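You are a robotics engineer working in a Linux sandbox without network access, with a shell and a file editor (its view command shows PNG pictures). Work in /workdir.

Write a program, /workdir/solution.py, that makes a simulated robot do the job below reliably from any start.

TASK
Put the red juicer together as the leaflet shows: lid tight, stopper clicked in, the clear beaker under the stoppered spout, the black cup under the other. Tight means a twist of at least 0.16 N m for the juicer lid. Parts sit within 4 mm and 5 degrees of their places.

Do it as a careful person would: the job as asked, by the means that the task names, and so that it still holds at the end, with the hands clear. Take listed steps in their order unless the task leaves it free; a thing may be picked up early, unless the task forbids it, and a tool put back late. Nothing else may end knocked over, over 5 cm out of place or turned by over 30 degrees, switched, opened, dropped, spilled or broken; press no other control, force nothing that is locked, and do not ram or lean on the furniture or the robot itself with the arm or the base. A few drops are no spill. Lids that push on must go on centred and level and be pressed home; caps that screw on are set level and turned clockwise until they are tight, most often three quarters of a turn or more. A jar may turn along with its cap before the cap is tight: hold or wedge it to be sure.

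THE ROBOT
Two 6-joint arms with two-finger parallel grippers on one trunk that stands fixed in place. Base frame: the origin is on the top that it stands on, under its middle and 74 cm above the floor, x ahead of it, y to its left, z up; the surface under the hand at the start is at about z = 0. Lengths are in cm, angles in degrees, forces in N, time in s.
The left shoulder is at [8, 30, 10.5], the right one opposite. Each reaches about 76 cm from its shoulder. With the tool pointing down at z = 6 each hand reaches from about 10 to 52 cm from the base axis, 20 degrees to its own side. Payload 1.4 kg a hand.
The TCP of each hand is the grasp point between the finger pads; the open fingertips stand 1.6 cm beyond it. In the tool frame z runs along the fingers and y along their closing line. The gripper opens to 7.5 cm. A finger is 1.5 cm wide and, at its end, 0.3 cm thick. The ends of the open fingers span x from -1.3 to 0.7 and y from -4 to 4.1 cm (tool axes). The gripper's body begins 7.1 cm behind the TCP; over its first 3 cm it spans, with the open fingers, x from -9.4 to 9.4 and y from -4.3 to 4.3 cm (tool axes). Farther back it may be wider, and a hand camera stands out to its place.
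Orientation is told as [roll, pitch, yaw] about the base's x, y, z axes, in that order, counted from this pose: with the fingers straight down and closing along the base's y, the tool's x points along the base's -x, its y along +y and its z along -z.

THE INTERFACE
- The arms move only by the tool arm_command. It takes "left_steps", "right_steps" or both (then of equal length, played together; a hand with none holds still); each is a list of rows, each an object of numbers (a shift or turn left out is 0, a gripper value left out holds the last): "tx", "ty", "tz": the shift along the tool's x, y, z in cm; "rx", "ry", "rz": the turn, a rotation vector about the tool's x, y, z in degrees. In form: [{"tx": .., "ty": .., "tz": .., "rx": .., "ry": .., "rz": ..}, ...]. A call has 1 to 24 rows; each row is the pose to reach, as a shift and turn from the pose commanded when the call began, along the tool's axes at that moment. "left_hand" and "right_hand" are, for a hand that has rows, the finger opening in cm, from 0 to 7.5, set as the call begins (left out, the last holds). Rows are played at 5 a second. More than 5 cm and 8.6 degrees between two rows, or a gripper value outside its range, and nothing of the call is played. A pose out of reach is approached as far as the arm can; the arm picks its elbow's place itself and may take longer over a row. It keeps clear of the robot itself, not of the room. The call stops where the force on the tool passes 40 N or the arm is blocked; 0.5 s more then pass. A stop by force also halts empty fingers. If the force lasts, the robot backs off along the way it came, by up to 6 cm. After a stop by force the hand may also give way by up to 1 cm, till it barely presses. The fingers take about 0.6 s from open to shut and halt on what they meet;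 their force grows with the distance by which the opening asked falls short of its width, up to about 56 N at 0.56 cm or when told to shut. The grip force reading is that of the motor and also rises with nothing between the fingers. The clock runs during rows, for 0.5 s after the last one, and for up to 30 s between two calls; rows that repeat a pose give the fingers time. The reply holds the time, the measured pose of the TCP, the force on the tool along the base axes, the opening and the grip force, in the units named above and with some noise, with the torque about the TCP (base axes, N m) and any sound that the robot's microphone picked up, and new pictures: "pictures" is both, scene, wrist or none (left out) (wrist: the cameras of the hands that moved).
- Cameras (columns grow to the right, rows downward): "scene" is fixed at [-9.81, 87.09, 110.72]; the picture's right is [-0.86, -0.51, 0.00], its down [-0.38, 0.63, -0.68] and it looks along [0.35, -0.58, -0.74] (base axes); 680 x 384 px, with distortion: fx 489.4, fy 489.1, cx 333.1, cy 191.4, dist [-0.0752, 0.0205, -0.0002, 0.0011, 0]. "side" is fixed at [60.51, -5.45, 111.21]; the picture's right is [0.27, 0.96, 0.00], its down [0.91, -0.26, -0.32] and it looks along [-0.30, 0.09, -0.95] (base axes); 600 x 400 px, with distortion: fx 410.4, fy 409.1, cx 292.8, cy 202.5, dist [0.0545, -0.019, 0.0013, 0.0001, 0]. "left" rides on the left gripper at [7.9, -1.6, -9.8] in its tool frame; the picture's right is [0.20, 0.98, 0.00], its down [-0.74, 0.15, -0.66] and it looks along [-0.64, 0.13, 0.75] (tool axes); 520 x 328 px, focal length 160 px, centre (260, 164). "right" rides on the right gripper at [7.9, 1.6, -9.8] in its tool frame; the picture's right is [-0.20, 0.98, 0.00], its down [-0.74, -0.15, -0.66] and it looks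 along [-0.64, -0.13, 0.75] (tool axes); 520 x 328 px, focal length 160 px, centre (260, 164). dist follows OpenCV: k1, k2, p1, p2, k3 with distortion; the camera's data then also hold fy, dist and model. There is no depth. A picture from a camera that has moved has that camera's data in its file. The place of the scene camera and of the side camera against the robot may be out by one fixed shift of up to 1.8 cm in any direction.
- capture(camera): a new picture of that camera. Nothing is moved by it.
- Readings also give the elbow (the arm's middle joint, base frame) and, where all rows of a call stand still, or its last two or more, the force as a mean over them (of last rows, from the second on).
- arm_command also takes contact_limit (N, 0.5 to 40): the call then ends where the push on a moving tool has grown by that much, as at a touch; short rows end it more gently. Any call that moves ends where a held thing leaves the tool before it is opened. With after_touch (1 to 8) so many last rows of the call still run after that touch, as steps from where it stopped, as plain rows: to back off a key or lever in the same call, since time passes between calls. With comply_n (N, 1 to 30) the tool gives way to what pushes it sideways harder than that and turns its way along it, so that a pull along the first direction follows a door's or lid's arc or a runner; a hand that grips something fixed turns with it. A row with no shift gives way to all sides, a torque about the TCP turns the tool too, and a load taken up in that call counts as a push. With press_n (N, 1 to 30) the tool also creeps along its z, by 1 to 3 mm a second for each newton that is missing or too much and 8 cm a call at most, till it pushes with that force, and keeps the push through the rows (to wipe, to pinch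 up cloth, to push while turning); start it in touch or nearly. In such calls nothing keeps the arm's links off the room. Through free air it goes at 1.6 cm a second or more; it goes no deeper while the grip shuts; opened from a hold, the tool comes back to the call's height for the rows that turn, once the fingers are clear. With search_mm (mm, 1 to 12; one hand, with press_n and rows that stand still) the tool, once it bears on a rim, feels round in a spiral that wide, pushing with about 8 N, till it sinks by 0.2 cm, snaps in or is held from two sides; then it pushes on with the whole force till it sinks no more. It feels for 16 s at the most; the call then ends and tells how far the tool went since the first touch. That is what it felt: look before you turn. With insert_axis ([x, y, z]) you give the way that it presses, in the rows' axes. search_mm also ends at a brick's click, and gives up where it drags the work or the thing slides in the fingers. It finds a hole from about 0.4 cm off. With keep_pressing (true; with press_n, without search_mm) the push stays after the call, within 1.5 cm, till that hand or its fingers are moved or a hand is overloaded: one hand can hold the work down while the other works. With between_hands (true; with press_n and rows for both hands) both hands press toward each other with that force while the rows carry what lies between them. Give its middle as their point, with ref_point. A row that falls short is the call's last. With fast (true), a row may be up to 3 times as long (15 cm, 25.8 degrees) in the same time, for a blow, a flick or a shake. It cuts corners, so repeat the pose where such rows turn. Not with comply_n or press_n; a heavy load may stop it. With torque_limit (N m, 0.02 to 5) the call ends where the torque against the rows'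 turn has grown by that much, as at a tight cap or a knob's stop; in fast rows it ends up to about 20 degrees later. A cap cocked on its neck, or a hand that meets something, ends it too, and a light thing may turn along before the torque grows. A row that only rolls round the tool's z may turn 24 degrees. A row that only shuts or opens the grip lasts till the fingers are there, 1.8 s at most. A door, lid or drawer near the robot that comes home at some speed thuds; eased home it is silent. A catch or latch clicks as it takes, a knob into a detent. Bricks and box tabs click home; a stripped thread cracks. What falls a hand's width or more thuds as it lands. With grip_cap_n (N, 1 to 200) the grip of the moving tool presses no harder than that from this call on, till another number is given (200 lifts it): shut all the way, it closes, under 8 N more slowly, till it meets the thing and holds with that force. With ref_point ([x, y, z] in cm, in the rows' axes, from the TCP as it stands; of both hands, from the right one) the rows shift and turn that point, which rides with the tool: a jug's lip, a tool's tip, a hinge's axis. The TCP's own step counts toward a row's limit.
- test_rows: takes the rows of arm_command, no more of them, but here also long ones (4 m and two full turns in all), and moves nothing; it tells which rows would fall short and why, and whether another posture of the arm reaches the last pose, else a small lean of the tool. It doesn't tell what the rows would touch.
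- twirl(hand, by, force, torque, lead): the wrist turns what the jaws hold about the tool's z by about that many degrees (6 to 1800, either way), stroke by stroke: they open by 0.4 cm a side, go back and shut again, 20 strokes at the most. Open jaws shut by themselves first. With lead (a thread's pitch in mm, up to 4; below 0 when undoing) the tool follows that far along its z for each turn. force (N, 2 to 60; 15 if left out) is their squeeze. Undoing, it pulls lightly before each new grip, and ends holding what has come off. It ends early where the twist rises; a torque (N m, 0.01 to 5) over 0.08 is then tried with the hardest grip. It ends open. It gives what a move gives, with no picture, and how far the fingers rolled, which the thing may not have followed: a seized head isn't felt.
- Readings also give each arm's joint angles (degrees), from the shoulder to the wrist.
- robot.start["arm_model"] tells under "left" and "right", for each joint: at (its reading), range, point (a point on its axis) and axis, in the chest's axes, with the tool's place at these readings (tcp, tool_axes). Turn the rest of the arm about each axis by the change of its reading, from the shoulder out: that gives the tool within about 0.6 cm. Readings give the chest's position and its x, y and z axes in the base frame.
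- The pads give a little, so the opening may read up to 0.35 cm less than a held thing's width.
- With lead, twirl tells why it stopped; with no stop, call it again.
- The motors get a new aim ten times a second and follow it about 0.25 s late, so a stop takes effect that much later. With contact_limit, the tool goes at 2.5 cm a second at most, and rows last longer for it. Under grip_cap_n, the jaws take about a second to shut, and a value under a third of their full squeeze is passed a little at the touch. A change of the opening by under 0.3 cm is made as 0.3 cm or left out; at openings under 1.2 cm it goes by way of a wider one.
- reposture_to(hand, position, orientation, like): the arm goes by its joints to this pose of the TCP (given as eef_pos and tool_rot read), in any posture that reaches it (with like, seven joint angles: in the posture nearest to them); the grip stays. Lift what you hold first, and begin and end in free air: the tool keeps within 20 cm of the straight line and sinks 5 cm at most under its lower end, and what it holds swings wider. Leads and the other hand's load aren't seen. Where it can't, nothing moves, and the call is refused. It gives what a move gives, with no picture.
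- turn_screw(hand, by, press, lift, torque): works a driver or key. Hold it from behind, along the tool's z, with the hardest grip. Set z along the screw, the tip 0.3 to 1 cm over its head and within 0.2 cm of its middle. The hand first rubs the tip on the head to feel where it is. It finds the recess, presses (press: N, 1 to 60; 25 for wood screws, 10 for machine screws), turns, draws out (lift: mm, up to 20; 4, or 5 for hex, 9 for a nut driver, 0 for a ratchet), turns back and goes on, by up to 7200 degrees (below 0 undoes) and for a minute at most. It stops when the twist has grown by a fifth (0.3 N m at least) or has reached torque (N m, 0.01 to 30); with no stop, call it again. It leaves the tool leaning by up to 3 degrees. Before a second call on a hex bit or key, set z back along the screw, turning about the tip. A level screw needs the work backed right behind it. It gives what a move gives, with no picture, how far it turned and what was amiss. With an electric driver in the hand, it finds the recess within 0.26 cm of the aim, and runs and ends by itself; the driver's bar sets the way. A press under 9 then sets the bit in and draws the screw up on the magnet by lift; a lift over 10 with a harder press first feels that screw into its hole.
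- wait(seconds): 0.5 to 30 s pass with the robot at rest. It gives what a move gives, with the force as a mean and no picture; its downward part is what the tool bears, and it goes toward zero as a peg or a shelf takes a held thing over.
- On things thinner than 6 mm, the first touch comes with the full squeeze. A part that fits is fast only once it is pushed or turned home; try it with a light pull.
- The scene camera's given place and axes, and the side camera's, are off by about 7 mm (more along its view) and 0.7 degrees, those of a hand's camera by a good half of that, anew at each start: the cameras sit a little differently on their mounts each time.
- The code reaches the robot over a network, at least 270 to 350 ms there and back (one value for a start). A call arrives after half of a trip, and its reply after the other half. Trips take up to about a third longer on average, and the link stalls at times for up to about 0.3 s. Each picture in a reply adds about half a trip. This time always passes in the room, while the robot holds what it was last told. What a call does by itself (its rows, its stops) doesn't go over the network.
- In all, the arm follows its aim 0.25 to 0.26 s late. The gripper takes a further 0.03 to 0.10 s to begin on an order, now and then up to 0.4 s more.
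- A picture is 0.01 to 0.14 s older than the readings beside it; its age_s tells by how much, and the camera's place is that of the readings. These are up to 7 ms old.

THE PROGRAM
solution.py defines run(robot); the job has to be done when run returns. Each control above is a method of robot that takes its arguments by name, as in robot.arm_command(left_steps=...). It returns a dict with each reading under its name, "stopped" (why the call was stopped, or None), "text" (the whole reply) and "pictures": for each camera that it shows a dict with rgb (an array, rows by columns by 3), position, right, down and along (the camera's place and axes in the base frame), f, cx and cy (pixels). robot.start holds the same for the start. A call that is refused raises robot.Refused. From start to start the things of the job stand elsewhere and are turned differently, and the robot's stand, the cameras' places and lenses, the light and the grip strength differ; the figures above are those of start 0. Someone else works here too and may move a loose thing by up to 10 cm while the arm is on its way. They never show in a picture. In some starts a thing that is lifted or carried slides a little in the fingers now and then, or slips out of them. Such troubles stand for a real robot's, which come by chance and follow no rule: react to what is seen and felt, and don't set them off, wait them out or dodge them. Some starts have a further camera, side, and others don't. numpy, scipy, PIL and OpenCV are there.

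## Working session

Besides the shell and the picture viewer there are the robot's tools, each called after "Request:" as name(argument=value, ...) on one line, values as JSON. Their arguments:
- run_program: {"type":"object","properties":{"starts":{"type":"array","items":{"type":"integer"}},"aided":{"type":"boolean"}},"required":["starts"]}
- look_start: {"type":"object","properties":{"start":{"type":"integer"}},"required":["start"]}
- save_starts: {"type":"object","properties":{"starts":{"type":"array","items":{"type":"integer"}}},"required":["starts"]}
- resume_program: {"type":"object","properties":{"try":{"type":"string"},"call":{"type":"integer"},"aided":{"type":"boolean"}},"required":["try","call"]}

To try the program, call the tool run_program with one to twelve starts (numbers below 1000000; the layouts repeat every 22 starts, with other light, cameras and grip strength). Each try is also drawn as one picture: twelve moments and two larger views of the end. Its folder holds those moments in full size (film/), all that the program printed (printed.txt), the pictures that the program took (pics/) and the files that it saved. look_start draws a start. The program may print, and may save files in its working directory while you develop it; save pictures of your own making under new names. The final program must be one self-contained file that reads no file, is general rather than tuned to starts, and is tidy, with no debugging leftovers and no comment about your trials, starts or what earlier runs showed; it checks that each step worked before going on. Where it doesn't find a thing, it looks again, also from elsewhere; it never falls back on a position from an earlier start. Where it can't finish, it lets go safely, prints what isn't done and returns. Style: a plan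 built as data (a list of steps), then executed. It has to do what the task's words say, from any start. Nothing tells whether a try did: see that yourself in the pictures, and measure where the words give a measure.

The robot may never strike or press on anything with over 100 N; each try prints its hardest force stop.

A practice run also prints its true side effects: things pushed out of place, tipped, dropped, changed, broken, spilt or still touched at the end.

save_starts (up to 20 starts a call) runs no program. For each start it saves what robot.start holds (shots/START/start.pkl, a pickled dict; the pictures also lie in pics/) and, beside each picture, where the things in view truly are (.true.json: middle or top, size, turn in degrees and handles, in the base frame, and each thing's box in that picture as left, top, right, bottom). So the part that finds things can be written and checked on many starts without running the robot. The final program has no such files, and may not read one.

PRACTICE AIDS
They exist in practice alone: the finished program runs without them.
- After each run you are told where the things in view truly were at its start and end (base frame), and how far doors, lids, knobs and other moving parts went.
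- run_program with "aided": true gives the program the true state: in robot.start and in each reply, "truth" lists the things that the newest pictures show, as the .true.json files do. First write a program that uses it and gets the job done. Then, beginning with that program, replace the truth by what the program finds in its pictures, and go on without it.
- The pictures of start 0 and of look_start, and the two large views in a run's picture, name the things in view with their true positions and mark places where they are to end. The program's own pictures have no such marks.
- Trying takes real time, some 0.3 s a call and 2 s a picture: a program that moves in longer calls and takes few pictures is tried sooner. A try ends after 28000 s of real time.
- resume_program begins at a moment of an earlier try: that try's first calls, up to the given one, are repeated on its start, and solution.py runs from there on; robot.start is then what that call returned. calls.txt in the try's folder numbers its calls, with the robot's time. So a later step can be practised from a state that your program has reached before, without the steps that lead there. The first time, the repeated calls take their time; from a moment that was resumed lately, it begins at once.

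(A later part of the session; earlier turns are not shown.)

```bash
cd /workdir && cat src/job.py && cat tools/harness.py
```

```text
from dataclasses import replace
from handling import *
# --- cut ---

# ----------------------------------------------------------------------------------------
# The steps of the job.
# ----------------------------------------------------------------------------------------

SURVEY = np.array([(-70, -12, 95, 72, 52, 100), (42, -9, 83, 73, 92, 99),
                   (78, -32, 109, 74, 132, -100), (-4, -18, 94, 75, 136, -93)], float)
PLAINEST_FIRST = ("hopper", "lid", "base", "pusher", "auger", "wiper", "strainer", "drum", "cup", "beaker", "stopper")
POST = Grip(0, 16.2, 2.5, 5.0, 1.3)
POST_GRIPS = np.concatenate([standing(y=8.19) @ POST.poses(np.arange(0, 360, 90), tilt) for tilt in range(30, 81, 10)])
# Prices, turns and shifts of the base.  A move has to save more strain than its price.
BASE_MOVES = [(6 + abs(turn) / 15 + length / 2, turn, euler("z", heading) @ (length, 0, 0))
              for turn in range(-180, 181, 15)
              for length, heading in [(0, 0), *product((5, 10), (135, 180, 225))] if turn or length]
EASY = 11                           # the least strain that the work at the spouts takes
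COLLAR = replace(PARTS["lid"].grip, force=28)
TIGHT = 0.5                         # N m on the wrist, of which the joints' friction makes up to 0.2
THREAD = 250                        # degrees through which the lid runs freely, at the least
# With one finger on the stopper and the other under the spout, in the drum's frame.
PINCHES = np.concatenate([standing(SOCKET[0], 0, 2.55, HEADINGS) @ pose(axes=euler("y", dip - 90) @ TOOL_DOWN @ euler("z", roll))
                          @ pose((-0.1, 0, dip / 60 - 0.6)) for roll in (-90, 90) for dip in (0, 11, 22)])
CLICKED = (4.3, 5.5)                # how wide spout and stopper are between the fingers


def survey(cell):
    """Find all parts and the clutter, and learn how the cameras and the arms are off."""
    pictures = [] if cell.things else cell.fixed_pictures(cell.robot.start)
    for hand in cell.hands:
        hand.swing([hand.joints, np.maximum(hand.joints - (0, 30, 0, 0, 0, 0), hand.tool.chain.limits[:, 0] + 8),
                    mirrored(PARKED, hand.side)])
    pictures += cell.fixed_pictures()
    for hand in cell.hands:
        for posture in SURVEY:
            hand.swing([hand.joints, mirrored(posture, hand.side)], opening=WIDE_OPEN)
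            pictures.append(cell.hand_picture(hand, lasting=True))
        hand.swing([hand.joints, mirrored(PARKED, hand.side)])
    elsewhere = (fresh for y in (35, 0, 60, -35) for x in (18, 42) for fresh in cell.views(np.array([x, y, 8.0]), 1))
    for fresh in in_turn([[], []], elsewhere):
        pictures += fresh[:2]
        for picture in fresh:
            cell.study(picture, np.inf)
        missing = [name for name in PLAINEST_FIRST if name not in cell.things and not cell.find(name, pictures)]
        if cell.things:
            cell.map_clutter(pictures)
        if not missing:
            return
    raise Failure(f"not found: {', '.join(missing)}")


# -- moving things that stay where they stand ---------------------------------------------

def course(start, turn, shift=np.zeros(3)):
    """Poses that lead a standing thing through a turn about its axis and a shift."""
    shares = np.linspace(0, 1, int(max(abs(turn) / 10, np.linalg.norm(shift) / 2)) + 2)
    return shifted(start @ standing(yaw=shares * turn), np.outer(shares, shift))


def best_stroke(cell, name, grips, opening, frames):
    """A hand and a grip that lead a part along a course, and through how many of its poses."""
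    tools, rest, options = shifted((frames @ grips[:, None])[:, :, None], np.outer((0, 1), HOVER)), cell.scene(name), []
    for hand in cell.hands:
        worst = cell.space(hand, {**rest, name: frames[0]}, parked=True).strain(tools[:, 0], opening, 0.15)
        space = cell.space(hand, rest, parked=True)
        for step in range(1, len(frames)):
            if (live := np.isfinite(worst)).any():
                worst[live] = np.maximum(worst[live], space.strain(tools[live, step], opening, 0.5))
                options.append((worst.min() - step, hand, grips[worst.argmin()], step + 1))
    return cheapest(options, f"no grip moves the {name}")


def assembled(base):
    """The poses of all parts in the finished juicer."""
    scene = {"base": base}
    for name, seat in SEATS.items():
        scene[name] = seat.pose(scene)
    return scene


def corridor(name, scene):
    """Points that a part passes through on the way into its seat."""
    ends = shifted(SEATS[name].pose(scene), np.outer((0, 1), SEATS[name].way_out(scene)))
    return apply(ends, PARTS[name].skin).reshape(-1, 3)


def pinches(cell, scene):
    """For each hand, the strain and the pose of its best pinch on the stopper."""
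    tools = scene["drum"] @ PINCHES[:, None] @ pose(np.outer((0, -2, -4), UP))
    strains = {hand: cell.space(hand, scene, parked=True).strain(tools, WIDE_OPEN) + 12 * PINCHES[:, 2, 2] ** 2
               for hand in cell.hands}
    return [(strain.min(), hand, PINCHES[strain.argmin()]) for hand, strain in strains.items()]


def finishing_strain(cell, base, bound=np.inf):
    """How hard the work at the spouts would be with the base in this pose; infinite above the bound."""
    whole, names = assembled(base), ["base", *SEATS]
    total = 20 * sum(cell.clutter.query(corridor(name, whole), distance_upper_bound=1.5)[0].min() < 1.5
                     for name in ("beaker", "cup", "drum"))
    if total < bound:
        total += min(option[0] for option in pinches(cell, {name: whole[name] for name in names[:-2]}))
    for name in ("stopper", "beaker", "cup", "drum"):
        if total >= bound:
            return np.inf
        total += best_grip(name, placing_strains(cell, name, {k: whole[k] for k in names[:names.index(name)]}))[0]
    return total + 2 * max(total - 16, 0)


def swept_by_base(frames):
    return apply(frames, PARTS["base"].skin).reshape(-1, 3)


def post_stroke(cell, frames):
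    return best_stroke(cell, "base", POST_GRIPS, POST.opening, frames)


def can_move_base(cell, frames):
    """Whether the hands could lead the base along a course, once the loose parts are out of the way."""
    before, during = (cell.clutter.query(swept_by_base(part))[0].min() for part in (frames[:1], frames))
    with suppress(Failure):
        while during > min(before - 0.3, 1) and len(frames) > 1:
            frames = frames[post_stroke(cell.less(SEATS), frames)[2] - 1:]
    return len(frames) == 1


def best_course(cell):
    """The course to where the base should stand for the arms to work at both spouts; None to leave it."""
    base = cell.pose_of("base")
    least, best = finishing_strain(cell, base), None
    for price, turn, shift in sorted(BASE_MOVES, key=lambda move: move[0]):
        if price + EASY > least:
            break
        frames = course(base, turn, shift)
        price += 4 * len(in_the_way(cell, swept_by_base(frames)))
        cost = price + finishing_strain(cell, frames[-1], least - price)
        if cost < least and can_move_base(cell, frames):
            least, best = cost, frames
    if np.isinf(least):
        raise Failure("the spouts are out of reach however the base is moved")
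    return best


def move_base(cell):
    for _ in range(8):
        if (frames := best_course(cell)) is None:
            return
        for name in in_the_way(cell, swept_by_base(frames)):
            put_aside(cell, name, np.vstack([swept_by_base(frames), apply(frames[-1], disc(16))]))
        hand, grip, count = with_room(cell, partial(post_stroke, frames=frames), frames[:1, :3, 3])
        reach(cell, hand, "base", grip, POST.opening)
        squeeze(hand, POST, "base's post")
        try:
            hand.glide(*cell.pose_of("base") @ inverse(frames[0]) @ frames[1:count] @ grip, pace=1.5 * GENTLE)
            hand.relax()
        finally:
            cell.put("base", None, hand.pose @ inverse(grip), spreads(0.7, 5))
        back_off(cell, hand, POST.opening)
        inspect(cell, hand, "base", [(None, cell.pose_of("base"), spreads(0.7, 5))])
    raise Failure("the base does not get to where it is needed")


# -- putting the juicer together ----------------------------------------------------------

def fit(cell, name):
    """Take a part to its seat."""
    for _ in range(4):
        if is_seated(cell, name):
            return
        cell.review()
        for other in in_the_way(cell, corridor(name, cell.scene(name))):
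            if other != name:
                put_aside(cell, other, keep_free(cell))
        ends = np.array([cell.pose_of(name), SEATS[name].pose(cell.scene())])[:, :3, 3]
        transfer(cell, name, *with_room(cell, partial(choose_transfer, name=name), ends))
    if not is_seated(cell, name):
        raise Failure(f"the {name} does not sit right")


def arc(frame, grip, start, end):
    """Tool poses that turn a frame about its axis from one angle to another."""
    return frame @ standing(yaw=np.linspace(start, end, int(abs(end - start) / 5) + 2)[1:]) @ grip


def wind_up(hand):
    """Turn on clockwise in small steps; returns the greatest twist that is met."""
    start, centre, twists = hand.aim, pose(hand.tool.reading[:3, 3]), [0]
    while max(twists) < TIGHT and len(twists) < 8:
        hand.command([centre @ standing(yaw=-3 * len(twists)) @ inverse(centre) @ start] * 2, hand.aim)
        twists.append(hand.twist)
    return max(twists)


def tighten_lid(cell):
    """Screw the lid down in strokes, and wind it up against its seat; it has to stand firm twice."""
    cell.put("lid", "drum", SEATS["lid"].pose(cell.scene()), SNUG)
    grips_on_collar = np.concatenate([COLLAR.poses(HEADINGS, tilt) for tilt in range(45, 81, 5)])
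    frames = course(cell.pose_of("lid"), -90)
    hand, grip, count = best_stroke(cell, "lid", grips_on_collar, WIDE_OPEN, frames)
    stroke = yaw_of(inverse(frames[0]) @ frames[count - 1])
    reach(cell, hand, "lid", grip, WIDE_OPEN)
    lid, collar, was_firm = standing(*cell.pose_of("lid")[:3, 3], yaw_of(cell.pose_of("lid"))), COLLAR, False
    for _ in range(16):
        squeeze(hand, collar, "lid")
        start, limit = hand.pose, 0.3 if cell.screwed - stroke > THREAD else 0.7
        met = was_firm or hand.follow(arc(lid, grip, 0, stroke + 12), torque_limit=limit) or hand.twist > limit
        twist = wind_up(hand) if met else 0
        angle = np.degrees(twist_between(start, hand.pose)[5])
        cell.screwed -= angle
        hand.set_fingers(WIDE_OPEN)
        firm = twist >= TIGHT - 0.05 and cell.screwed > THREAD - 30
        if firm and was_firm and angle > -10:
            back_off(cell, hand, WIDE_OPEN)
            cell.things["base"].loosen(spreads(0.2, 3))
            cell.put("lid", "drum", shifted(SEATS["lid"].pose(cell.scene()), -0.2 * UP), SNUG)
            cell.look(hand)
            return
        was_firm, collar = firm, replace(collar, force=collar.force + 5 * (not firm and cell.screwed > THREAD + 60))
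        hand.follow(arc(lid, grip, angle, 0))
        hand.settle(lid @ grip)
    raise Failure("the lid does not get tight")


def best_pinch(cell):
    return cheapest(pinches(cell, cell.scene()), "no hand can pinch the stopper")


def click_stopper(cell):
    """Press the stopper home between the fingers, which spares the drum a push that would tip it."""
    fit(cell, "stopper")
    hand, grip = with_room(cell, best_pinch, cell.pose_of("stopper")[None, :3, 3])
    reach(cell, hand, "drum", grip, WIDE_OPEN)
    hand.sounds = ""
    for force in (15, 45, 200):
        if "snap" not in hand.sounds:
            hand.set_fingers(0, force)
    clicked = CLICKED[0] < hand.opening < CLICKED[1]
    back_off(cell, hand, WIDE_OPEN)
    cell.look(hand)
    if not clicked:
        seat = SEATS["stopper"].pose(cell.scene())
        inspect(cell, hand, "stopper", [("drum", seat, SNUG), ("drum", shifted(seat, UP), ASTRAY)])
        raise Failure("the stopper did not click in")


def finish(cell):
    """Take the hands away, and see that everything still sits."""
    for _ in range(2):
        for hand in cell.hands:
            cell.park(hand)
        cell.review()
        astray = [name for name in ("beaker", "cup") if not is_seated(cell, name)]
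        if not astray:
            return
        for name in astray:
            fit(cell, name)
    raise Failure("the beaker and the cup do not stay in their places")


# ----------------------------------------------------------------------------------------
# The plan, in the leaflet's order.
# ----------------------------------------------------------------------------------------

ATTEMPTS = 4
PLAN = [
    ("find the parts", survey),
    ("stand the base so that both spouts can be reached", move_base),
    ("set the drum on the base", fit, "drum"),
    ("put the wiper frame in", fit, "wiper"),
    ("put the strainer in", fit, "strainer"),
    ("put the auger in", fit, "auger"),
    ("set the lid on", fit, "lid"),
    ("screw the lid tight", tighten_lid),
    ("set the hopper on", fit, "hopper"),
    ("put the pusher in", fit, "pusher"),
    ("click the stopper in", click_stopper),
    ("stand the beaker under the stoppered spout", fit, "beaker"),
    ("stand the cup under the other spout", fit, "cup"),
    ("clear the hands and check", finish),
]


def succeeds(aim, action, *arguments):
    try:
        action(*arguments)
    except Failure as failure:
        print(f"Could not {aim}: {failure}.")
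        return False
    return True


def carry_out(cell, aim, action, *arguments):
    """Try a step until it works; after each failure the hands are freed."""
    for _ in range(ATTEMPTS):
        if succeeds(aim, action, cell, *arguments):
            return True
        any(succeeds("let go", let_go, cell) for _ in range(2))
    return False


def run(robot):
    cell = Cell(robot)
    for done, step in enumerate(PLAN):
        if not carry_out(cell, *step):
            for hand in cell.hands:
                succeeds("clear the hands", cell.park, hand)
            print("Not done:", "; ".join(aim for aim, *_ in PLAN[done:]) + ".")
            return
    print("The juicer is put together.")
"""Dev wrapper: logs to dev.txt, overlays, checkpoints.  go(robot, resume=(run,step), upto=N)"""
import os
for k in('OPENBLAS_NUM_THREADS','OMP_NUM_THREADS'): os.environ[k]='1'
from dev import *
cv2.setNumThreads(1)
import job,handling,cell as cellmod,hands,traceback,functools,resource
from job import *
MODS=[job,handling,cellmod,hands]
class Proxy:
    def __init__(s,robot,n=0): s.r=robot;s.start=robot.start;s.n=n;s.truth={};s.t=0;s.note(robot.start);s.Refused=robot.Refused;s.log=[];s.last={}
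    def note(s,r):
        for t in r.get('truth',[]) or []: s.truth[t['name']]=t
        s.fresh={t['name'] for t in r.get('truth',[]) or []};s.t=r.get('time_s',s.t)
    def __getattr__(s,k):
        if k.startswith('__') or k=='r': raise AttributeError(k)
        def f(**kw):
            r=getattr(s.r,k)(**kw);s.n+=1;s.note(r)
            if 'time_s' in r: s.last=r
            if r.get('stopped'): print('  STOP #%d'%s.n,r['stopped'])
            for x in r:
                if 'heard' in x or 'reach' in x: print('  NOTE #%d'%s.n,x,r[x])
            s.log.append((s.n,k,kw,{a:b for a,b in r.items() if a not in('pictures','text')}));return r
        return f
    def __getstate__(s): return dict(n=s.n,truth=s.truth,start=s.start,log=[],t=s.t,last={},fresh=set())
C=None
def fm(a,n=1): return '('+' '.join('%.*f'%(n,x) for x in np.ravel(a))+')'
def overlay(c,p,tag,ag):
    im=cv2.resize(np.uint8(np.clip(p.image*.8,0,1)**.7*255),None,fx=1.5,fy=1.5,interpolation=cv2.INTER_CUBIC);sc=c.scene();p.refresh()
    for n in ag:
        o=Outline.of_part(p,sc,n,7)
        if len(o.points):
            for q in (o.seen(p,sc[n])[0]+.5)*1.5-.5: cv2.circle(im,np.int32(q*4),3,(0,255,255) if ag[n]>CONFIRMED else (255,0,255),-1,cv2.LINE_AA,2)
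    if p.size[0]==520: im=np.ascontiguousarray(im[::-1,::-1])
    cv2.putText(im,tag,(5,18),0,.55,(255,255,0));cv2.imwrite('ov_%s.jpg'%tag.split()[0],im[...,::-1],[1,88])
INV={v:k for k,v in NAMES.items()}
def rel(c,n,ref):
    """estimated and true pose of n in ref"""
    R=c.robot;T=true_poses(R.truth.values(),99)
    if n not in T or ref not in T or n not in c.things or ref not in c.things: return ''
    a=inverse(T[ref])@T[n];b=inverse(c.pose_of(ref))@c.pose_of(n);P=PARTS[n].period
    mid=apply(b,PARTS[n].middle)[:2]-apply(a,PARTS[n].middle)[:2] if n not in OFF else (b-a)[:2,3]
    return '%s%s true%s%s t%s err%s%s t%.0f'%(n[:3],'' if INV[n] in R.fresh else '?',fm(a[:3,3]),' y%.0f'%wrapped(yaw_of(a),P) if P else '',R.truth[INV[n]]['tilt'],fm([*mid,b[2,3]-a[2,3]]),' y%.0f'%wrapped(yaw_of(b)-yaw_of(a),P) if P else '',tilt_of(b))
def patch(owner,name,before=None,after=None):
    f=getattr(owner,name)
    @functools.wraps(f)
    def g(*a,**k):
        if before: before(*a,**k)
        r=f(*a,**k)
        if after: after(r,*a,**k)
        return r
    setattr(owner,name,g)
    if owner in MODS:
        for m in MODS:
            if getattr(m,name,None) is f: setattr(m,name,g)
def N(): return '#%d'%C.robot.n
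def studied(ag,c,p,within=0):
    c.nl=getattr(c,'nl',0)+1;held=[h.load for h in c.hands if h.load]
    print('  L%d %s'%(c.nl,N()),' '.join('%s%.0f'%(n[:3],100*a) for n,a in ag.items()),*['| '+rel(c,n,'base') for n in held or [n for n in getattr(c,'watch',()) if n in ag]]);overlay(c,p,'%03d %s'%(c.nl,N()),ag)
patch(Cell,'study',after=studied)
def found(r,c,name,pics):
    if not r or C.step: print('  find',N(),name,r,fm(c.pose_of(name)[:2,3]) if r else '')
patch(Cell,'find',after=found)
patch(Cell,'measure',lambda c,n:setattr(c,'watch',[n]),lambda r,c,n:setattr(c,'watch',[]))
patch(Cell,'locate',lambda c,n:print('  locate',N(),n))
patch(handling,'transfer',lambda c,n,h,g,s:print(' transfer',N(),n,h.side,'tilt%.0f'%(180-tilt_of(g)),'from',fm(c.pose_of(n)[:3,3],0),'to',s.on or fm(s.local[:2,3],0)))
patch(handling,'put_aside',lambda c,n,a:print(' aside',N(),n))
patch(handling,'inspect',after=lambda r,c,h,n,g:print('  inspected',N(),rel(c,n,'base')))
patch(handling,'squeeze',after=lambda r,h,g,n:print('  squeeze',N(),n,h.opening))
patch(handling,'let_go',lambda c:print(' let_go',N()))
patch(job,'best_course',after=lambda r,c:print('  best_course','stay' if r is None else '%d%s'%(sum(wrapped(yaw_of(b)-yaw_of(a)) for a,b in zip(r,r[1:])),fm((r[-1]-r[0])[:2,3],0)),'base',fm(c.pose_of('base')[:2,3]),'%.0f'%yaw_of(c.pose_of('base')),'cpu%.0f'%time.process_time()))
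patch(handling,'reach',lambda c,h,n,g,o:n in('base','lid') and print('  reach',N(),n,h.side,'tilt%.0f'%(180-tilt_of(g))))
patch(job,'wind_up',after=lambda r,*a:print('  wind_up',N(),r))
patch(job,'best_pinch',after=lambda r,c:print('  pinch',N(),r[0].side,'dip%.0f'%(tilt_of(r[1])-90),'heading%.0f'%np.degrees(np.arctan2(r[1][1,2],r[1][0,2]))))
patch(Hand,'set_fingers',after=lambda r,h,o,f=0:o==0 and C.step==10 and print('  fingers',N(),f,h.opening))
def force(h): return fm(C.robot.last.get(h.side+'_force',[0]),0)
def lowered(r,p,floor,*a): print('  lower',N(),'h%.2f floor%.1f'%(p.height(),floor),'off',fm((p.thing.pose-p.goal(p.yaw))[:2,3],2),'F',force(p.hand))
patch(Placing,'lower',after=lowered)
for nm in('aim_again','find_key','let_sink'): patch(Placing,nm,after=lambda r,p,*a,nm=nm:print('  ',nm,N(),'h%.2f'%p.height()))
patch(Hand,'feel_round',after=lambda r,h,mm:print('  feel',N(),mm,[(k,v) for k,v in C.robot.last.items() if not k.startswith(('left_','right_','chest','time','text','truth','pict','left j','right j')) and v]))
def pathed(r,sp,*a):
    if r is None: pickle.dump((sp,a),open('nopath%d.pkl'%C.robot.n,'wb'));print('  nopath',N())
patch(Space,'path',after=pathed)
patch(Space,'escape',after=lambda r,*a:print('  escape',N(),len(r)))
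patch(Placing,'release',after=lambda r,p:p.seat.on and not p.seat.support and print('  placed',N(),rel(p.cell,p.name,'base')))
import fcntl,ctypes,gc
LOCK=[]
def lock(c,*a):
    while not c.step and not LOCK:
        for k in range(2):
            f=open('/tmp/survey%d.lock'%k,'w')
            try: fcntl.flock(f,fcntl.LOCK_EX|fcntl.LOCK_NB);LOCK.append(f);return
            except OSError: f.close()
        time.sleep(1)
patch(Cell,'find',lock)
def status(c,args):
    gc.collect();ctypes.CDLL('libc.so.6').malloc_trim(0)
    while LOCK: LOCK.pop().close()
    for n in (args or ['base'])[:1]:
        if n!='base': print('   =',rel(c,n,'base'))
def final(c):
    R=c.robot
    for cam in c.cameras: R.capture(camera=cam)
    T=true_poses(R.truth.values(),99)
    if 'base' not in T: return
    whole=assembled(np.eye(4));out=[]
    for n in SEATS:
        if n not in T: out.append(n+'?');continue
        on=SEATS[n].on if SEATS[n].on in T else 'base';d=inverse(whole[n])@whole[on]@inverse(T[on])@T[n];P=PARTS[n].period;y=wrapped(yaw_of(d),P) if P else 0;t=R.truth[INV[n]]['tilt']
        bad=np.linalg.norm(d[:3,3])>.39 or abs(y)>4 or t>4 or (n=='lid' and d[2,3]>-.1)
        out.append(('!!' if bad else '')+n[:3]+(fm(d[:3,3])+'y%.0f t%d'%(y,t) if bad else '%.2f'%np.linalg.norm(d[:3,3])))
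    print('FINAL',' '.join(out))
def go(robot,resume=None,upto=None,plan=None):
    global C
    t0=time.time();first=0;out=sys.stdout;sys.stdout=open('dev.txt','w',1);plan=(plan or job.PLAN)[:upto]
    if resume:
        c=pickle.load(open(glob.glob('/workdir/runs/%s*/ck%d.pkl'%resume)[0],'rb'));R=c.robot;R.r=robot;R.Refused=robot.Refused;first=resume[1];c.__dict__.setdefault('screwed',0)
    else: R=Proxy(robot);c=Cell(R)
    C=c;res='done'
    stamp=lambda:'call %d sim%.0f real%.0f cpu%.0f'%(R.n,R.t,time.time()-t0,time.process_time())
    try:
        for k,step in list(enumerate(plan))[first:]:
            c.step=k;pickle.dump(c,open('ck%d.pkl'%k,'wb'));print('STEP',k,step[1].__name__,*step[2:],stamp())
            if not job.carry_out(c,*step):
                res='GAVE UP at %d %s'%(k,step[0]);break
            status(c,step[2:])
        else: pickle.dump(c,open('ck%d.pkl'%len(plan),'wb'))
    except Exception: traceback.print_exc(file=sys.stdout);res='CRASH'
    try: final(c)
    except Exception: traceback.print_exc(file=sys.stdout)
    print('END',res,stamp(),'MB%d'%(resource.getrusage(0).ru_maxrss/1024))
    pickle.dump(R.log,open('log.pkl','wb'));sys.stdout=out;print(res)
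```

```bash
cd /workdir && cat src/handling.py
```

```text
from contextlib import suppress
from functools import partial, reduce
from itertools import chain as in_turn, cycle
from cell import *
# --- cut ---

# ----------------------------------------------------------------------------------------
# Taking parts and setting them into their seats.
# ----------------------------------------------------------------------------------------

HOVER = 3.0 * UP
HOME = 0.45                         # a part that bears no higher than this has reached its seat
SHOULDER = 0.3                      # how far under their grip the fingertips meet the auger's shoulder
SNUG, ASTRAY = spreads(0.12, (1, 1, 2.5)), spreads((0.6, 0.6, 1.0), (5, 5, 10))
# Ways from a grip into free air, as points so far back along the fingers and so far up, and their costs.
WAYS_OUT = {((0, 3), (0, 3.1)): 3, ((0, 3), (5, 6)): 0, ((0, 3), (0, 8)): 1, ((0, 3), (5, 3)): 1.5,
            ((4, 0), (8, 0)): 2, ((3, 0), (4, 0)): 4}


@dataclass
class Seat:
    """Where a part belongs: on which part (None: the table), its pose there, and the way out of it."""
    on: str
    local: np.ndarray
    way: tuple
    drop: float = 0.0       # how far it may fall, where the fingers cannot follow it down
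    sweep: int = 0          # through how many degrees it may have to be turned to find its key
    play: float = 0.3       # how far off its middle it may be seen to be

    @property
    def support(self):
        """The part that bears it; None where it stands on the table."""
        return self.on if self.local[2, 3] else None

    def pose(self, scene):
        return scene[self.on] @ self.local if self.on else self.local

    def way_out(self, scene):
        return self.pose(scene)[:3, :3] @ self.way


SEATS = {
    "drum": Seat("base", standing(z=12.5), (0, 0, 6.5)),
    "wiper": Seat("drum", standing(z=0.6), (0, 0, 8.0), drop=2.0),
    "strainer": Seat("drum", standing(z=0.6), (0, 0, 8.0), drop=1.0),
    "auger": Seat("drum", standing(z=0.6), (0, 0, 8.0), sweep=70),
    "lid": Seat("drum", standing(z=6.5), (0, 0, 2.9)),
    "hopper": Seat("lid", standing(z=5.5), (0, 0, 3.3)),
    "pusher": Seat("lid", standing(z=2.5), (0, 0, 9.0)),
    "stopper": Seat("drum", standing(SOCKET[0], z=2.45), (0, 0, 2.4)),
    "beaker": Seat("base", standing(-10.8), (-3, 0, 0.8), play=0.22),
    "cup": Seat("base", standing(10.8), (3, 0, 0.8), play=0.22),
}


def skin_at(name, frames):
    """Small spheres over a part's surface."""
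    return carried(frames, np.insert(PARTS[name].skin, 3, 0.2, axis=1))


def seat_offset(cell, name):
    return inverse(SEATS[name].pose(cell.scene())) @ cell.pose_of(name)


def is_over_seat(cell, name):
    return np.hypot(*seat_offset(cell, name)[:2, 3]) < 2.5


def is_seated(cell, name):
    offset, period = seat_offset(cell, name), PARTS[name].period
    return (np.hypot(*offset[:2, 3]) < SEATS[name].play and abs(offset[2, 3]) < HOME and tilt_of(offset) < 4
            and (not period or abs(wrapped(yaw_of(offset), period)) < 4.5))


# -- choosing grips -----------------------------------------------------------------------

def picking_strains(cell, name, frame):
    return {hand: cell.space(hand, cell.scene(name), parked=True).strains(name, frame, HOVER, PARTS[name].grip.opening, 0.3)
            for hand in cell.hands}


def placing_strains(cell, name, scene):
    seat, strains = SEATS[name], {}
    for hand in cell.hands:
        plain = cell.space(hand, scene, parked=True).strains(
            name, shifted(seat.pose(scene), seat.drop * UP), seat.way_out(scene) - seat.drop * UP, PARTS[name].grip.width + 1, 0.2)
        strains[hand] = np.max([turned(plain, turn) for turn in range(0, seat.sweep + 1, 10)], axis=0)
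    return strains


def free_spots(cell, name, avoid=np.empty((0, 3)), count=6):
    """Yield well spread places on the table for a part, each with the yaws at which it has room there."""
    scene, part = cell.scene(name), PARTS[name]
    spots = np.array([(x, y, 0.0) for x in range(20, 50, 2) for y in range(-56, 67, 2)])
    taken = cKDTree(np.vstack([apply(frame, PARTS[other].skin) for other, frame in scene.items()]
                              + [hand.tool.chain.column[:, :3] for hand in cell.hands] + [cell.clutter.data, avoid])[:, :2])
    room = taken.query(spots[:, :2])[0] - np.percentile(np.hypot(*part.skin[:, :2].T), 70)
    detour = sum(np.linalg.norm(spots - cell.pose_of(end)[:3, 3], axis=1) for end in (name, "base"))
    merit, yaws = np.where(room > 2, np.minimum(room, 7) - detour / 15, -np.inf), HEADINGS[:part.period // 10 or 1]
    for _ in range(count):
        if np.isfinite(merit.max()):
            spot = spots[merit.argmax()]
            yield spot, yaws[taken.query(apply(standing(*spot, yaws), part.skin)[..., :2])[0].min(1) > 1.5]
            merit[np.linalg.norm(spots - spot, axis=1) < 9] = -np.inf


def table_stops(cell, name, avoid=np.empty((0, 3))):
    """Yield seats on the table for a part, each with the strains of its grips there."""
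    for spot, yaws in free_spots(cell, name, avoid):
        there = picking_strains(cell, name, pose(spot))
        for yaw in yaws:
            yield Seat(None, standing(*spot, yaw), HOVER), {hand: turned(strains, yaw) for hand, strains in there.items()}


def cheapest(options, complaint):
    """Of tuples that begin with a cost, the rest of the cheapest."""
    cost, *choice = min(options, key=lambda option: option[0], default=(np.inf,))
    if np.isinf(cost):
        raise Failure(complaint)
    return choice


def choose_transfer(cell, name):
    """A hand, a grip and a seat: the part's own or, where no one grip will do, a stop on the table."""
    pickings = picking_strains(cell, name, cell.pose_of(name))
    placings = placing_strains(cell, name, cell.scene(name))
    options = [(*best_grip(name, pickings, placings), SEATS[name])]
    if options[0][0] > best_grip(name, pickings)[0] + best_grip(name, placings)[0] + 5:
        stops = [(stop, strains, best_grip(name, strains, placings)[0] + 2) for stop, strains in table_stops(cell, name)]
        detours = {hand: reduce(np.minimum, (strains[hand] + onward for _, strains, onward in stops), np.inf + picking)
                   for hand, picking in pickings.items()}
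        for stop, strains, onward in stops:
            cost, hand, grip = best_grip(name, pickings, strains)
            options.append((cost + min(onward, best_grip(name, strains, detours)[0] + 4), hand, grip, stop))
    return cheapest(options, f"no grip takes the {name} to its place")


# -- coming and going ---------------------------------------------------------------------

def way_out(cell, hand, tool, opening):
    """Two poses that lead from a grip into free air, as moves in the tool's own axes."""
    ways = np.array([[shifted(tool @ pose(-back * UP), rise * UP)
                      for back, rise in (np.divide(near, 2), near, np.add(near, far) / 2, far)] for near, far in WAYS_OUT])
    space = cell.space(hand)
    strains = space.strain(ways[:, :2], opening, -0.1) + space.strain(ways[:, 2:], opening, 0.3)
    return inverse(tool) @ ways[np.argmin(strains + list(WAYS_OUT.values())), 1::2]


def back_off(cell, hand, opening):
    hand.set_fingers(opening)
    hand.glide(*hand.pose @ way_out(cell, hand, hand.pose, opening), pace=2 * GENTLE)


def reach(cell, hand, name, grip, opening):
    """Bring the open hand to a pose on a part, making sure by sight that the part is still there."""
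    cell.park(cell.other(hand))
    thing, bottom = cell.things[name], cell.bottom_of(name)
    witnesses = set(cell.things) - set(cell.scene(bottom))
    near, far = grip @ way_out(cell, hand, thing.pose @ grip, opening)
    cell.travel(hand, thing.pose @ far, opening)
    cell.things[bottom].loosen(spreads(0.2, 1))
    seen = witnesses & cell.look(hand, bottom)
    if seen:
        hand.glide(thing.pose @ near, pace=2 * GENTLE)
        if not witnesses & cell.look(hand):
            hand.glide(thing.pose @ far, pace=2 * GENTLE)
            seen = witnesses & cell.look(hand, bottom)
    if not seen:
        expected = thing.pose
        cell.locate(bottom)
        if (np.abs(twist_between(expected, thing.pose)) > spreads(1, 10)).any():
            raise Failure(f"the {bottom} has been moved")
        cell.park(cell.other(hand))
        cell.travel(hand, thing.pose @ far, opening)
    hand.glide(thing.pose @ near, thing.pose @ grip, pace=1.5 * GENTLE)
    if not hand.settle(thing.pose @ grip):
        raise Failure(f"the {hand.side} hand does not get to the {name}")


def squeeze(hand, grip, name):
    hand.set_fingers(0, grip.force)
    if abs(hand.opening - grip.width) > 0.8:
        raise Failure(f"the fingers did not close on the {name}")


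def lift(cell, hand):
    """Raise the held part out of its seat, or off the table as far as there is room above it."""
    name, scene = hand.load, cell.scene(hand.load)
    if is_over_seat(cell, name):
        rise = max(SEATS[name].way[2] - seat_offset(cell, name)[2, 3], 0) * UP
    else:
        room = cell.space(hand, scene).gaps_to_things(skin_at(name, shifted(cell.pose_of(name), HOVER))).min()
        rise = HOVER if room > 0 else HOVER / 3
    target = shifted(hand.pose, rise)
    for _ in range(3):
        if hand.pose[2, 3] < target[2, 3] - 0.25 - 0.4 * (rise[2] == HOVER[2]):
            hand.glide(target, pace=1.5 * GENTLE)


def pick(cell, hand, name, grip):
    thing = cell.things[name]
    reach(cell, hand, name, grip, PARTS[name].grip.opening)
    squeeze(hand, PARTS[name].grip, name)
    thing.ride_on(hand.tool)
    thing.loosen(spreads(0.15, 2.5))
    hand.load = name
    lift(cell, hand)
    cell.look(hand, name)


def inspect(cell, hand, name, guesses):
    """Find out where a part has come to rest; each guess is a support, a pose and its doubt."""
    cell.put(name, *guesses[0])
    for pictures in in_turn([[cell.hand_picture(hand)]], cell.views(apply(guesses[0][1], PARTS[name].middle))):
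        for picture in pictures:
            cell.study(picture)
        for guess in guesses:
            cell.put(name, *guess)
            if any([cell.confirms(picture, name) for picture in pictures]):
                return
    cell.put(name, None, guesses[0][1], ASTRAY)
    cell.locate(name)


class Placing:
    """The way of a held part into a seat."""

    def __init__(self, cell, hand, seat):
        self.cell, self.hand, self.seat, self.name = cell, hand, seat, hand.load
        self.thing, self.space = cell.things[self.name], cell.space(hand, cell.scene(self.name), parked=True)
        self.grip, offset = PARTS[self.name].grip, inverse(self.goal(0)) @ self.thing.pose
        self.near = np.hypot(*offset[:2, 3]) < 2.5
        self.way, yaws = seat.way[2] * UP if self.near else seat.way_out(cell.scene()), fitting_turns(self.name)
        tools = shifted((self.goal(yaws) @ inverse(self.thing.local))[:, None], np.linspace(seat.drop * UP, self.way, 3))
        strains = self.space.strain(tools, hand.opening + 1, -0.2)
        strains = (np.max([turned(strains, turn) for turn in range(0, seat.sweep + 1, 10)], axis=0)
                   + self.near * np.abs(wrapped(yaws - yaw_of(offset))) / 5)
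        self.strain, self.yaw = strains.min(), yaws[strains.argmin()]
        self.key_yaws = cycle(self.yaw + np.r_[5:seat.sweep + 1:5, seat.sweep - 2:0:-5])

    def goal(self, yaw):
        return self.cell.pose_of(self.seat.on) @ self.seat.local @ standing(yaw=yaw)

    def tool(self, shift):
        """The tool's pose with the part shifted from its seat."""
        return shifted(self.goal(self.yaw) @ inverse(self.thing.local), shift)

    def height(self):
        return self.thing.pose[2, 3] - self.goal(0)[2, 3]

    def carry_out(self):
        if np.isinf(self.strain):
            raise Failure(f"the {self.name} cannot be set down as it is held")
        self.arrive()
        if self.seat.support:
            self.insert()
        else:
            self.set_down()
        self.release()

    def arrive(self):
        """Hover over the seat, and follow it if it has been moved."""
        cell, hand = self.cell, self.hand
        if not hand.is_at(self.tool(self.way), spreads(2.5, 12)):
            cell.park(cell.other(hand))
            cell.travel(hand, self.tool(self.way))
            self.thing.loosen(spreads(0.15, 1.5))
            if self.seat.on:
                cell.things["base"].loosen(spreads(0.1, 0.5))
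                if not cell.look(hand, self.name) - {self.name, *cell.scene("base")}:
                    cell.review()
                if not hand.is_at(self.tool(self.way), spreads(3, 15)):
                    raise Failure(f"the {self.name} is no longer over its seat")
        hand.glide(self.tool(self.way), self.tool(self.way[2] * UP))
        hand.settle(self.tool(self.way[2] * UP), self.thing.local[:3, 3])

    def floor(self):
        """How far down the part is to be guided."""
        if not self.seat.drop:
            return -1.2
        heights = np.arange(0, self.way[2], 0.2)
        joints = self.space.chain.solve(self.tool(heights[:, None] * UP))
        return heights[self.space.clearances(joints, self.hand.opening + 0.6).min(1) < 0.1].max(initial=-0.2) + 0.2

    def lower(self, floor):
        """Let the part down till it bears on something or gets to the floor."""
        while self.height() > floor + 0.2:
            before = self.height()
            step = min(np.clip(before, 0.6, 1.0), before - floor)
            self.hand.lean(self.tool((before - step) * UP), rows=3)
            if before - self.height() < 0.25 * step:
                break

    def set_down(self):
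        """Feel for the table.  That push shoves the part aside, so it is centred again where its place counts."""
        self.lower(-2.0)
        if self.seat.on:
            self.aim_again(0.3)

    def insert(self):
        floor = self.floor()
        self.lower(floor)
        for attempt in range(7):
            if self.height() < max(floor, 0) + HOME:
                break
            if self.seat.sweep and self.height() < 2:
                with suppress(Failure):
                    self.find_key()
                self.let_sink()
                continue
            if attempt % 2:
                self.aim_again(0.6)
            else:
                self.hand.relax()
                self.hand.feel_round(5 + attempt / 2)
            self.lower(floor)
        if self.height() > max(floor, 0) + HOME:
            raise Failure(f"the {self.name} does not go down")
        if self.height() < -0.9:
            self.hand.load = None
            raise Failure(f"the {self.name} was not felt to bear on anything")

    def aim_again(self, rise):
        """Lift the part just clear of what it bears on, and centre it by sight."""
        above = (self.height() + rise) * UP
        self.hand.relax()
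        self.hand.glide(self.tool(above))
        self.thing.loosen(spreads(0.15, 1.5))
        before = self.height()
        self.cell.look(self.hand, self.name)
        self.hand.settle(self.tool(above + (self.height() - before) * UP), self.thing.local[:3, 3])

    def find_key(self):
        """Turn a keyed part under a light push till it sinks."""
        resting = self.height()
        for self.yaw in islice(self.key_yaws, 14):
            if self.height() < max(resting - 0.3, 0.85):
                break
            self.hand.lean(self.tool((resting - 0.7) * UP), rows=3)
        self.yaw = yaw_of(inverse(self.goal(0)) @ self.thing.pose)

    def let_sink(self):
        """Loosen the grip for the part to slide down, feel for its shoulder, and take it again if it is still up."""
        hand = self.hand
        hand.relax()
        hand.set_fingers(self.grip.width + 0.9)
        self.take_as_pinched(self.grip.height - SHOULDER)
        self.lower(-1.2)
        if self.height() > HOME:
            hand.relax()
            hand.glide(self.tool((self.height() + SHOULDER + 0.1) * UP))
            self.take_as_pinched(self.grip.height)
            hand.load = None
            squeeze(hand, self.grip, self.name)
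            hand.load = self.name
            self.lower(-1.2)

    def take_as_pinched(self, height):
        """Take the part to stand upright between the fingers, which are level with a height on it."""
        foot = apply(self.hand.pose, self.grip.point) - height * UP
        self.thing.reset(self.hand.tool, inverse(self.hand.pose) @ standing(*foot, yaw_of(self.goal(self.yaw))), SNUG)

    def release(self):
        cell, hand, name, support = self.cell, self.hand, self.name, self.seat.support
        hand.relax()
        held, goal = self.thing.pose, self.goal(self.yaw)
        cell.put(name, support, *((goal, SNUG) if support else (held, 2.5 * SNUG)))
        hand.load = None
        back_off(cell, hand, self.grip.width + 1 if support else self.grip.opening)
        if self.seat.drop:
            inspect(cell, hand, name, [(support, goal, SNUG), (support, held, ASTRAY)])
        elif self.seat.on and not support:
            cell.measure(name)
        else:
            cell.look(hand)


def transfer(cell, name, hand, grip, seat):
    pick(cell, hand, name, grip)
    Placing(cell, hand, seat).carry_out()


def put_aside(cell, name, avoid):
    pickings = picking_strains(cell, name, cell.pose_of(name))
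    options = [(*best_grip(name, pickings, strains), stop) for stop, strains in table_stops(cell, name, avoid)]
    transfer(cell, name, *cheapest(options, f"there is no room to put the {name} aside"))


def in_the_way(cell, points, margin=1.2):
    """The loose parts, other than the base, that come near some points."""
    return [name for name in cell.loose() if name != "base"
            and PARTS[name].tree.query(apply(inverse(cell.pose_of(name)), points), distance_upper_bound=margin)[0].min() < margin]


def with_room(cell, choose, places):
    """What choose() returns, once the loose parts near some places that make it fail are put aside."""
    def works_without(names):
        with suppress(Failure):
            return choose(cell.less(names))

    if choice := works_without([]):
        return choice
    distances = {name: cdist(places[:, :2], cell.pose_of(name)[None, :2, 3]).min() for name in cell.loose()}
    near = sorted((name for name, distance in distances.items() if 1 < distance < 28 and name != "base"), key=distances.get)
    if near and works_without(near):
        blockers = near
        for name in reversed(near):
            if works_without(fewer := [other for other in blockers if other != name]):
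                blockers = fewer
        for name in blockers:
            put_aside(cell, name, np.vstack([keep_free(cell), *(place + disc(14) for place in places)]))
    return choose(cell)


def disc(radius):
    return np.vstack([circle(ring_radius, 0, 2) for ring_radius in np.arange(radius, 0, -3.0)])


def keep_free(cell):
    """Points that cover the ground around the base."""
    return apply(cell.pose_of("base"), disc(19))


def let_go(cell):
    """After a failure: set down what is held, free the hands, and look for what has been lost."""
    for hand in cell.hands:
        hand.mishaps.append(hand.pose)
        lost = [name for name, thing in cell.things.items() if thing.parent is hand.tool and name != hand.load]
        spheres = hand.tool.true_chain().hand_spheres(hand.pose, hand.opening)
        if hand.load:
            hand.relax()
            lift(cell, hand)
            placings = [Placing(cell, hand, Seat(None, standing(*spot, yaw), HOVER))
                        for spot, yaws in free_spots(cell, hand.load) for yaw in yaws]
            options = [(placing.strain, placing) for placing in placings]
            cheapest(options, f"there is no room to set the {hand.load} down")[0].carry_out()
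        elif lost or cell.space(hand).gaps_to_things(spheres).min() < 1:
            last_seen = [cell.pose_of(name) for name in lost]
            for name, frame in zip(lost, last_seen):
                cell.put(name, None, frame, ASTRAY)
            back_off(cell, hand, min(hand.opening + 1.5, WIDE_OPEN))
            for name, frame in zip(lost, last_seen):
                support, seat = SEATS[name].support, SEATS[name].pose(cell.scene())
                if support and np.hypot(*(frame - seat)[:2, 3]) < 4:
                    inspect(cell, hand, name, [(support, seat, SNUG), (support, shifted(seat, UP), ASTRAY)])
                else:
                    cell.locate(name)
```

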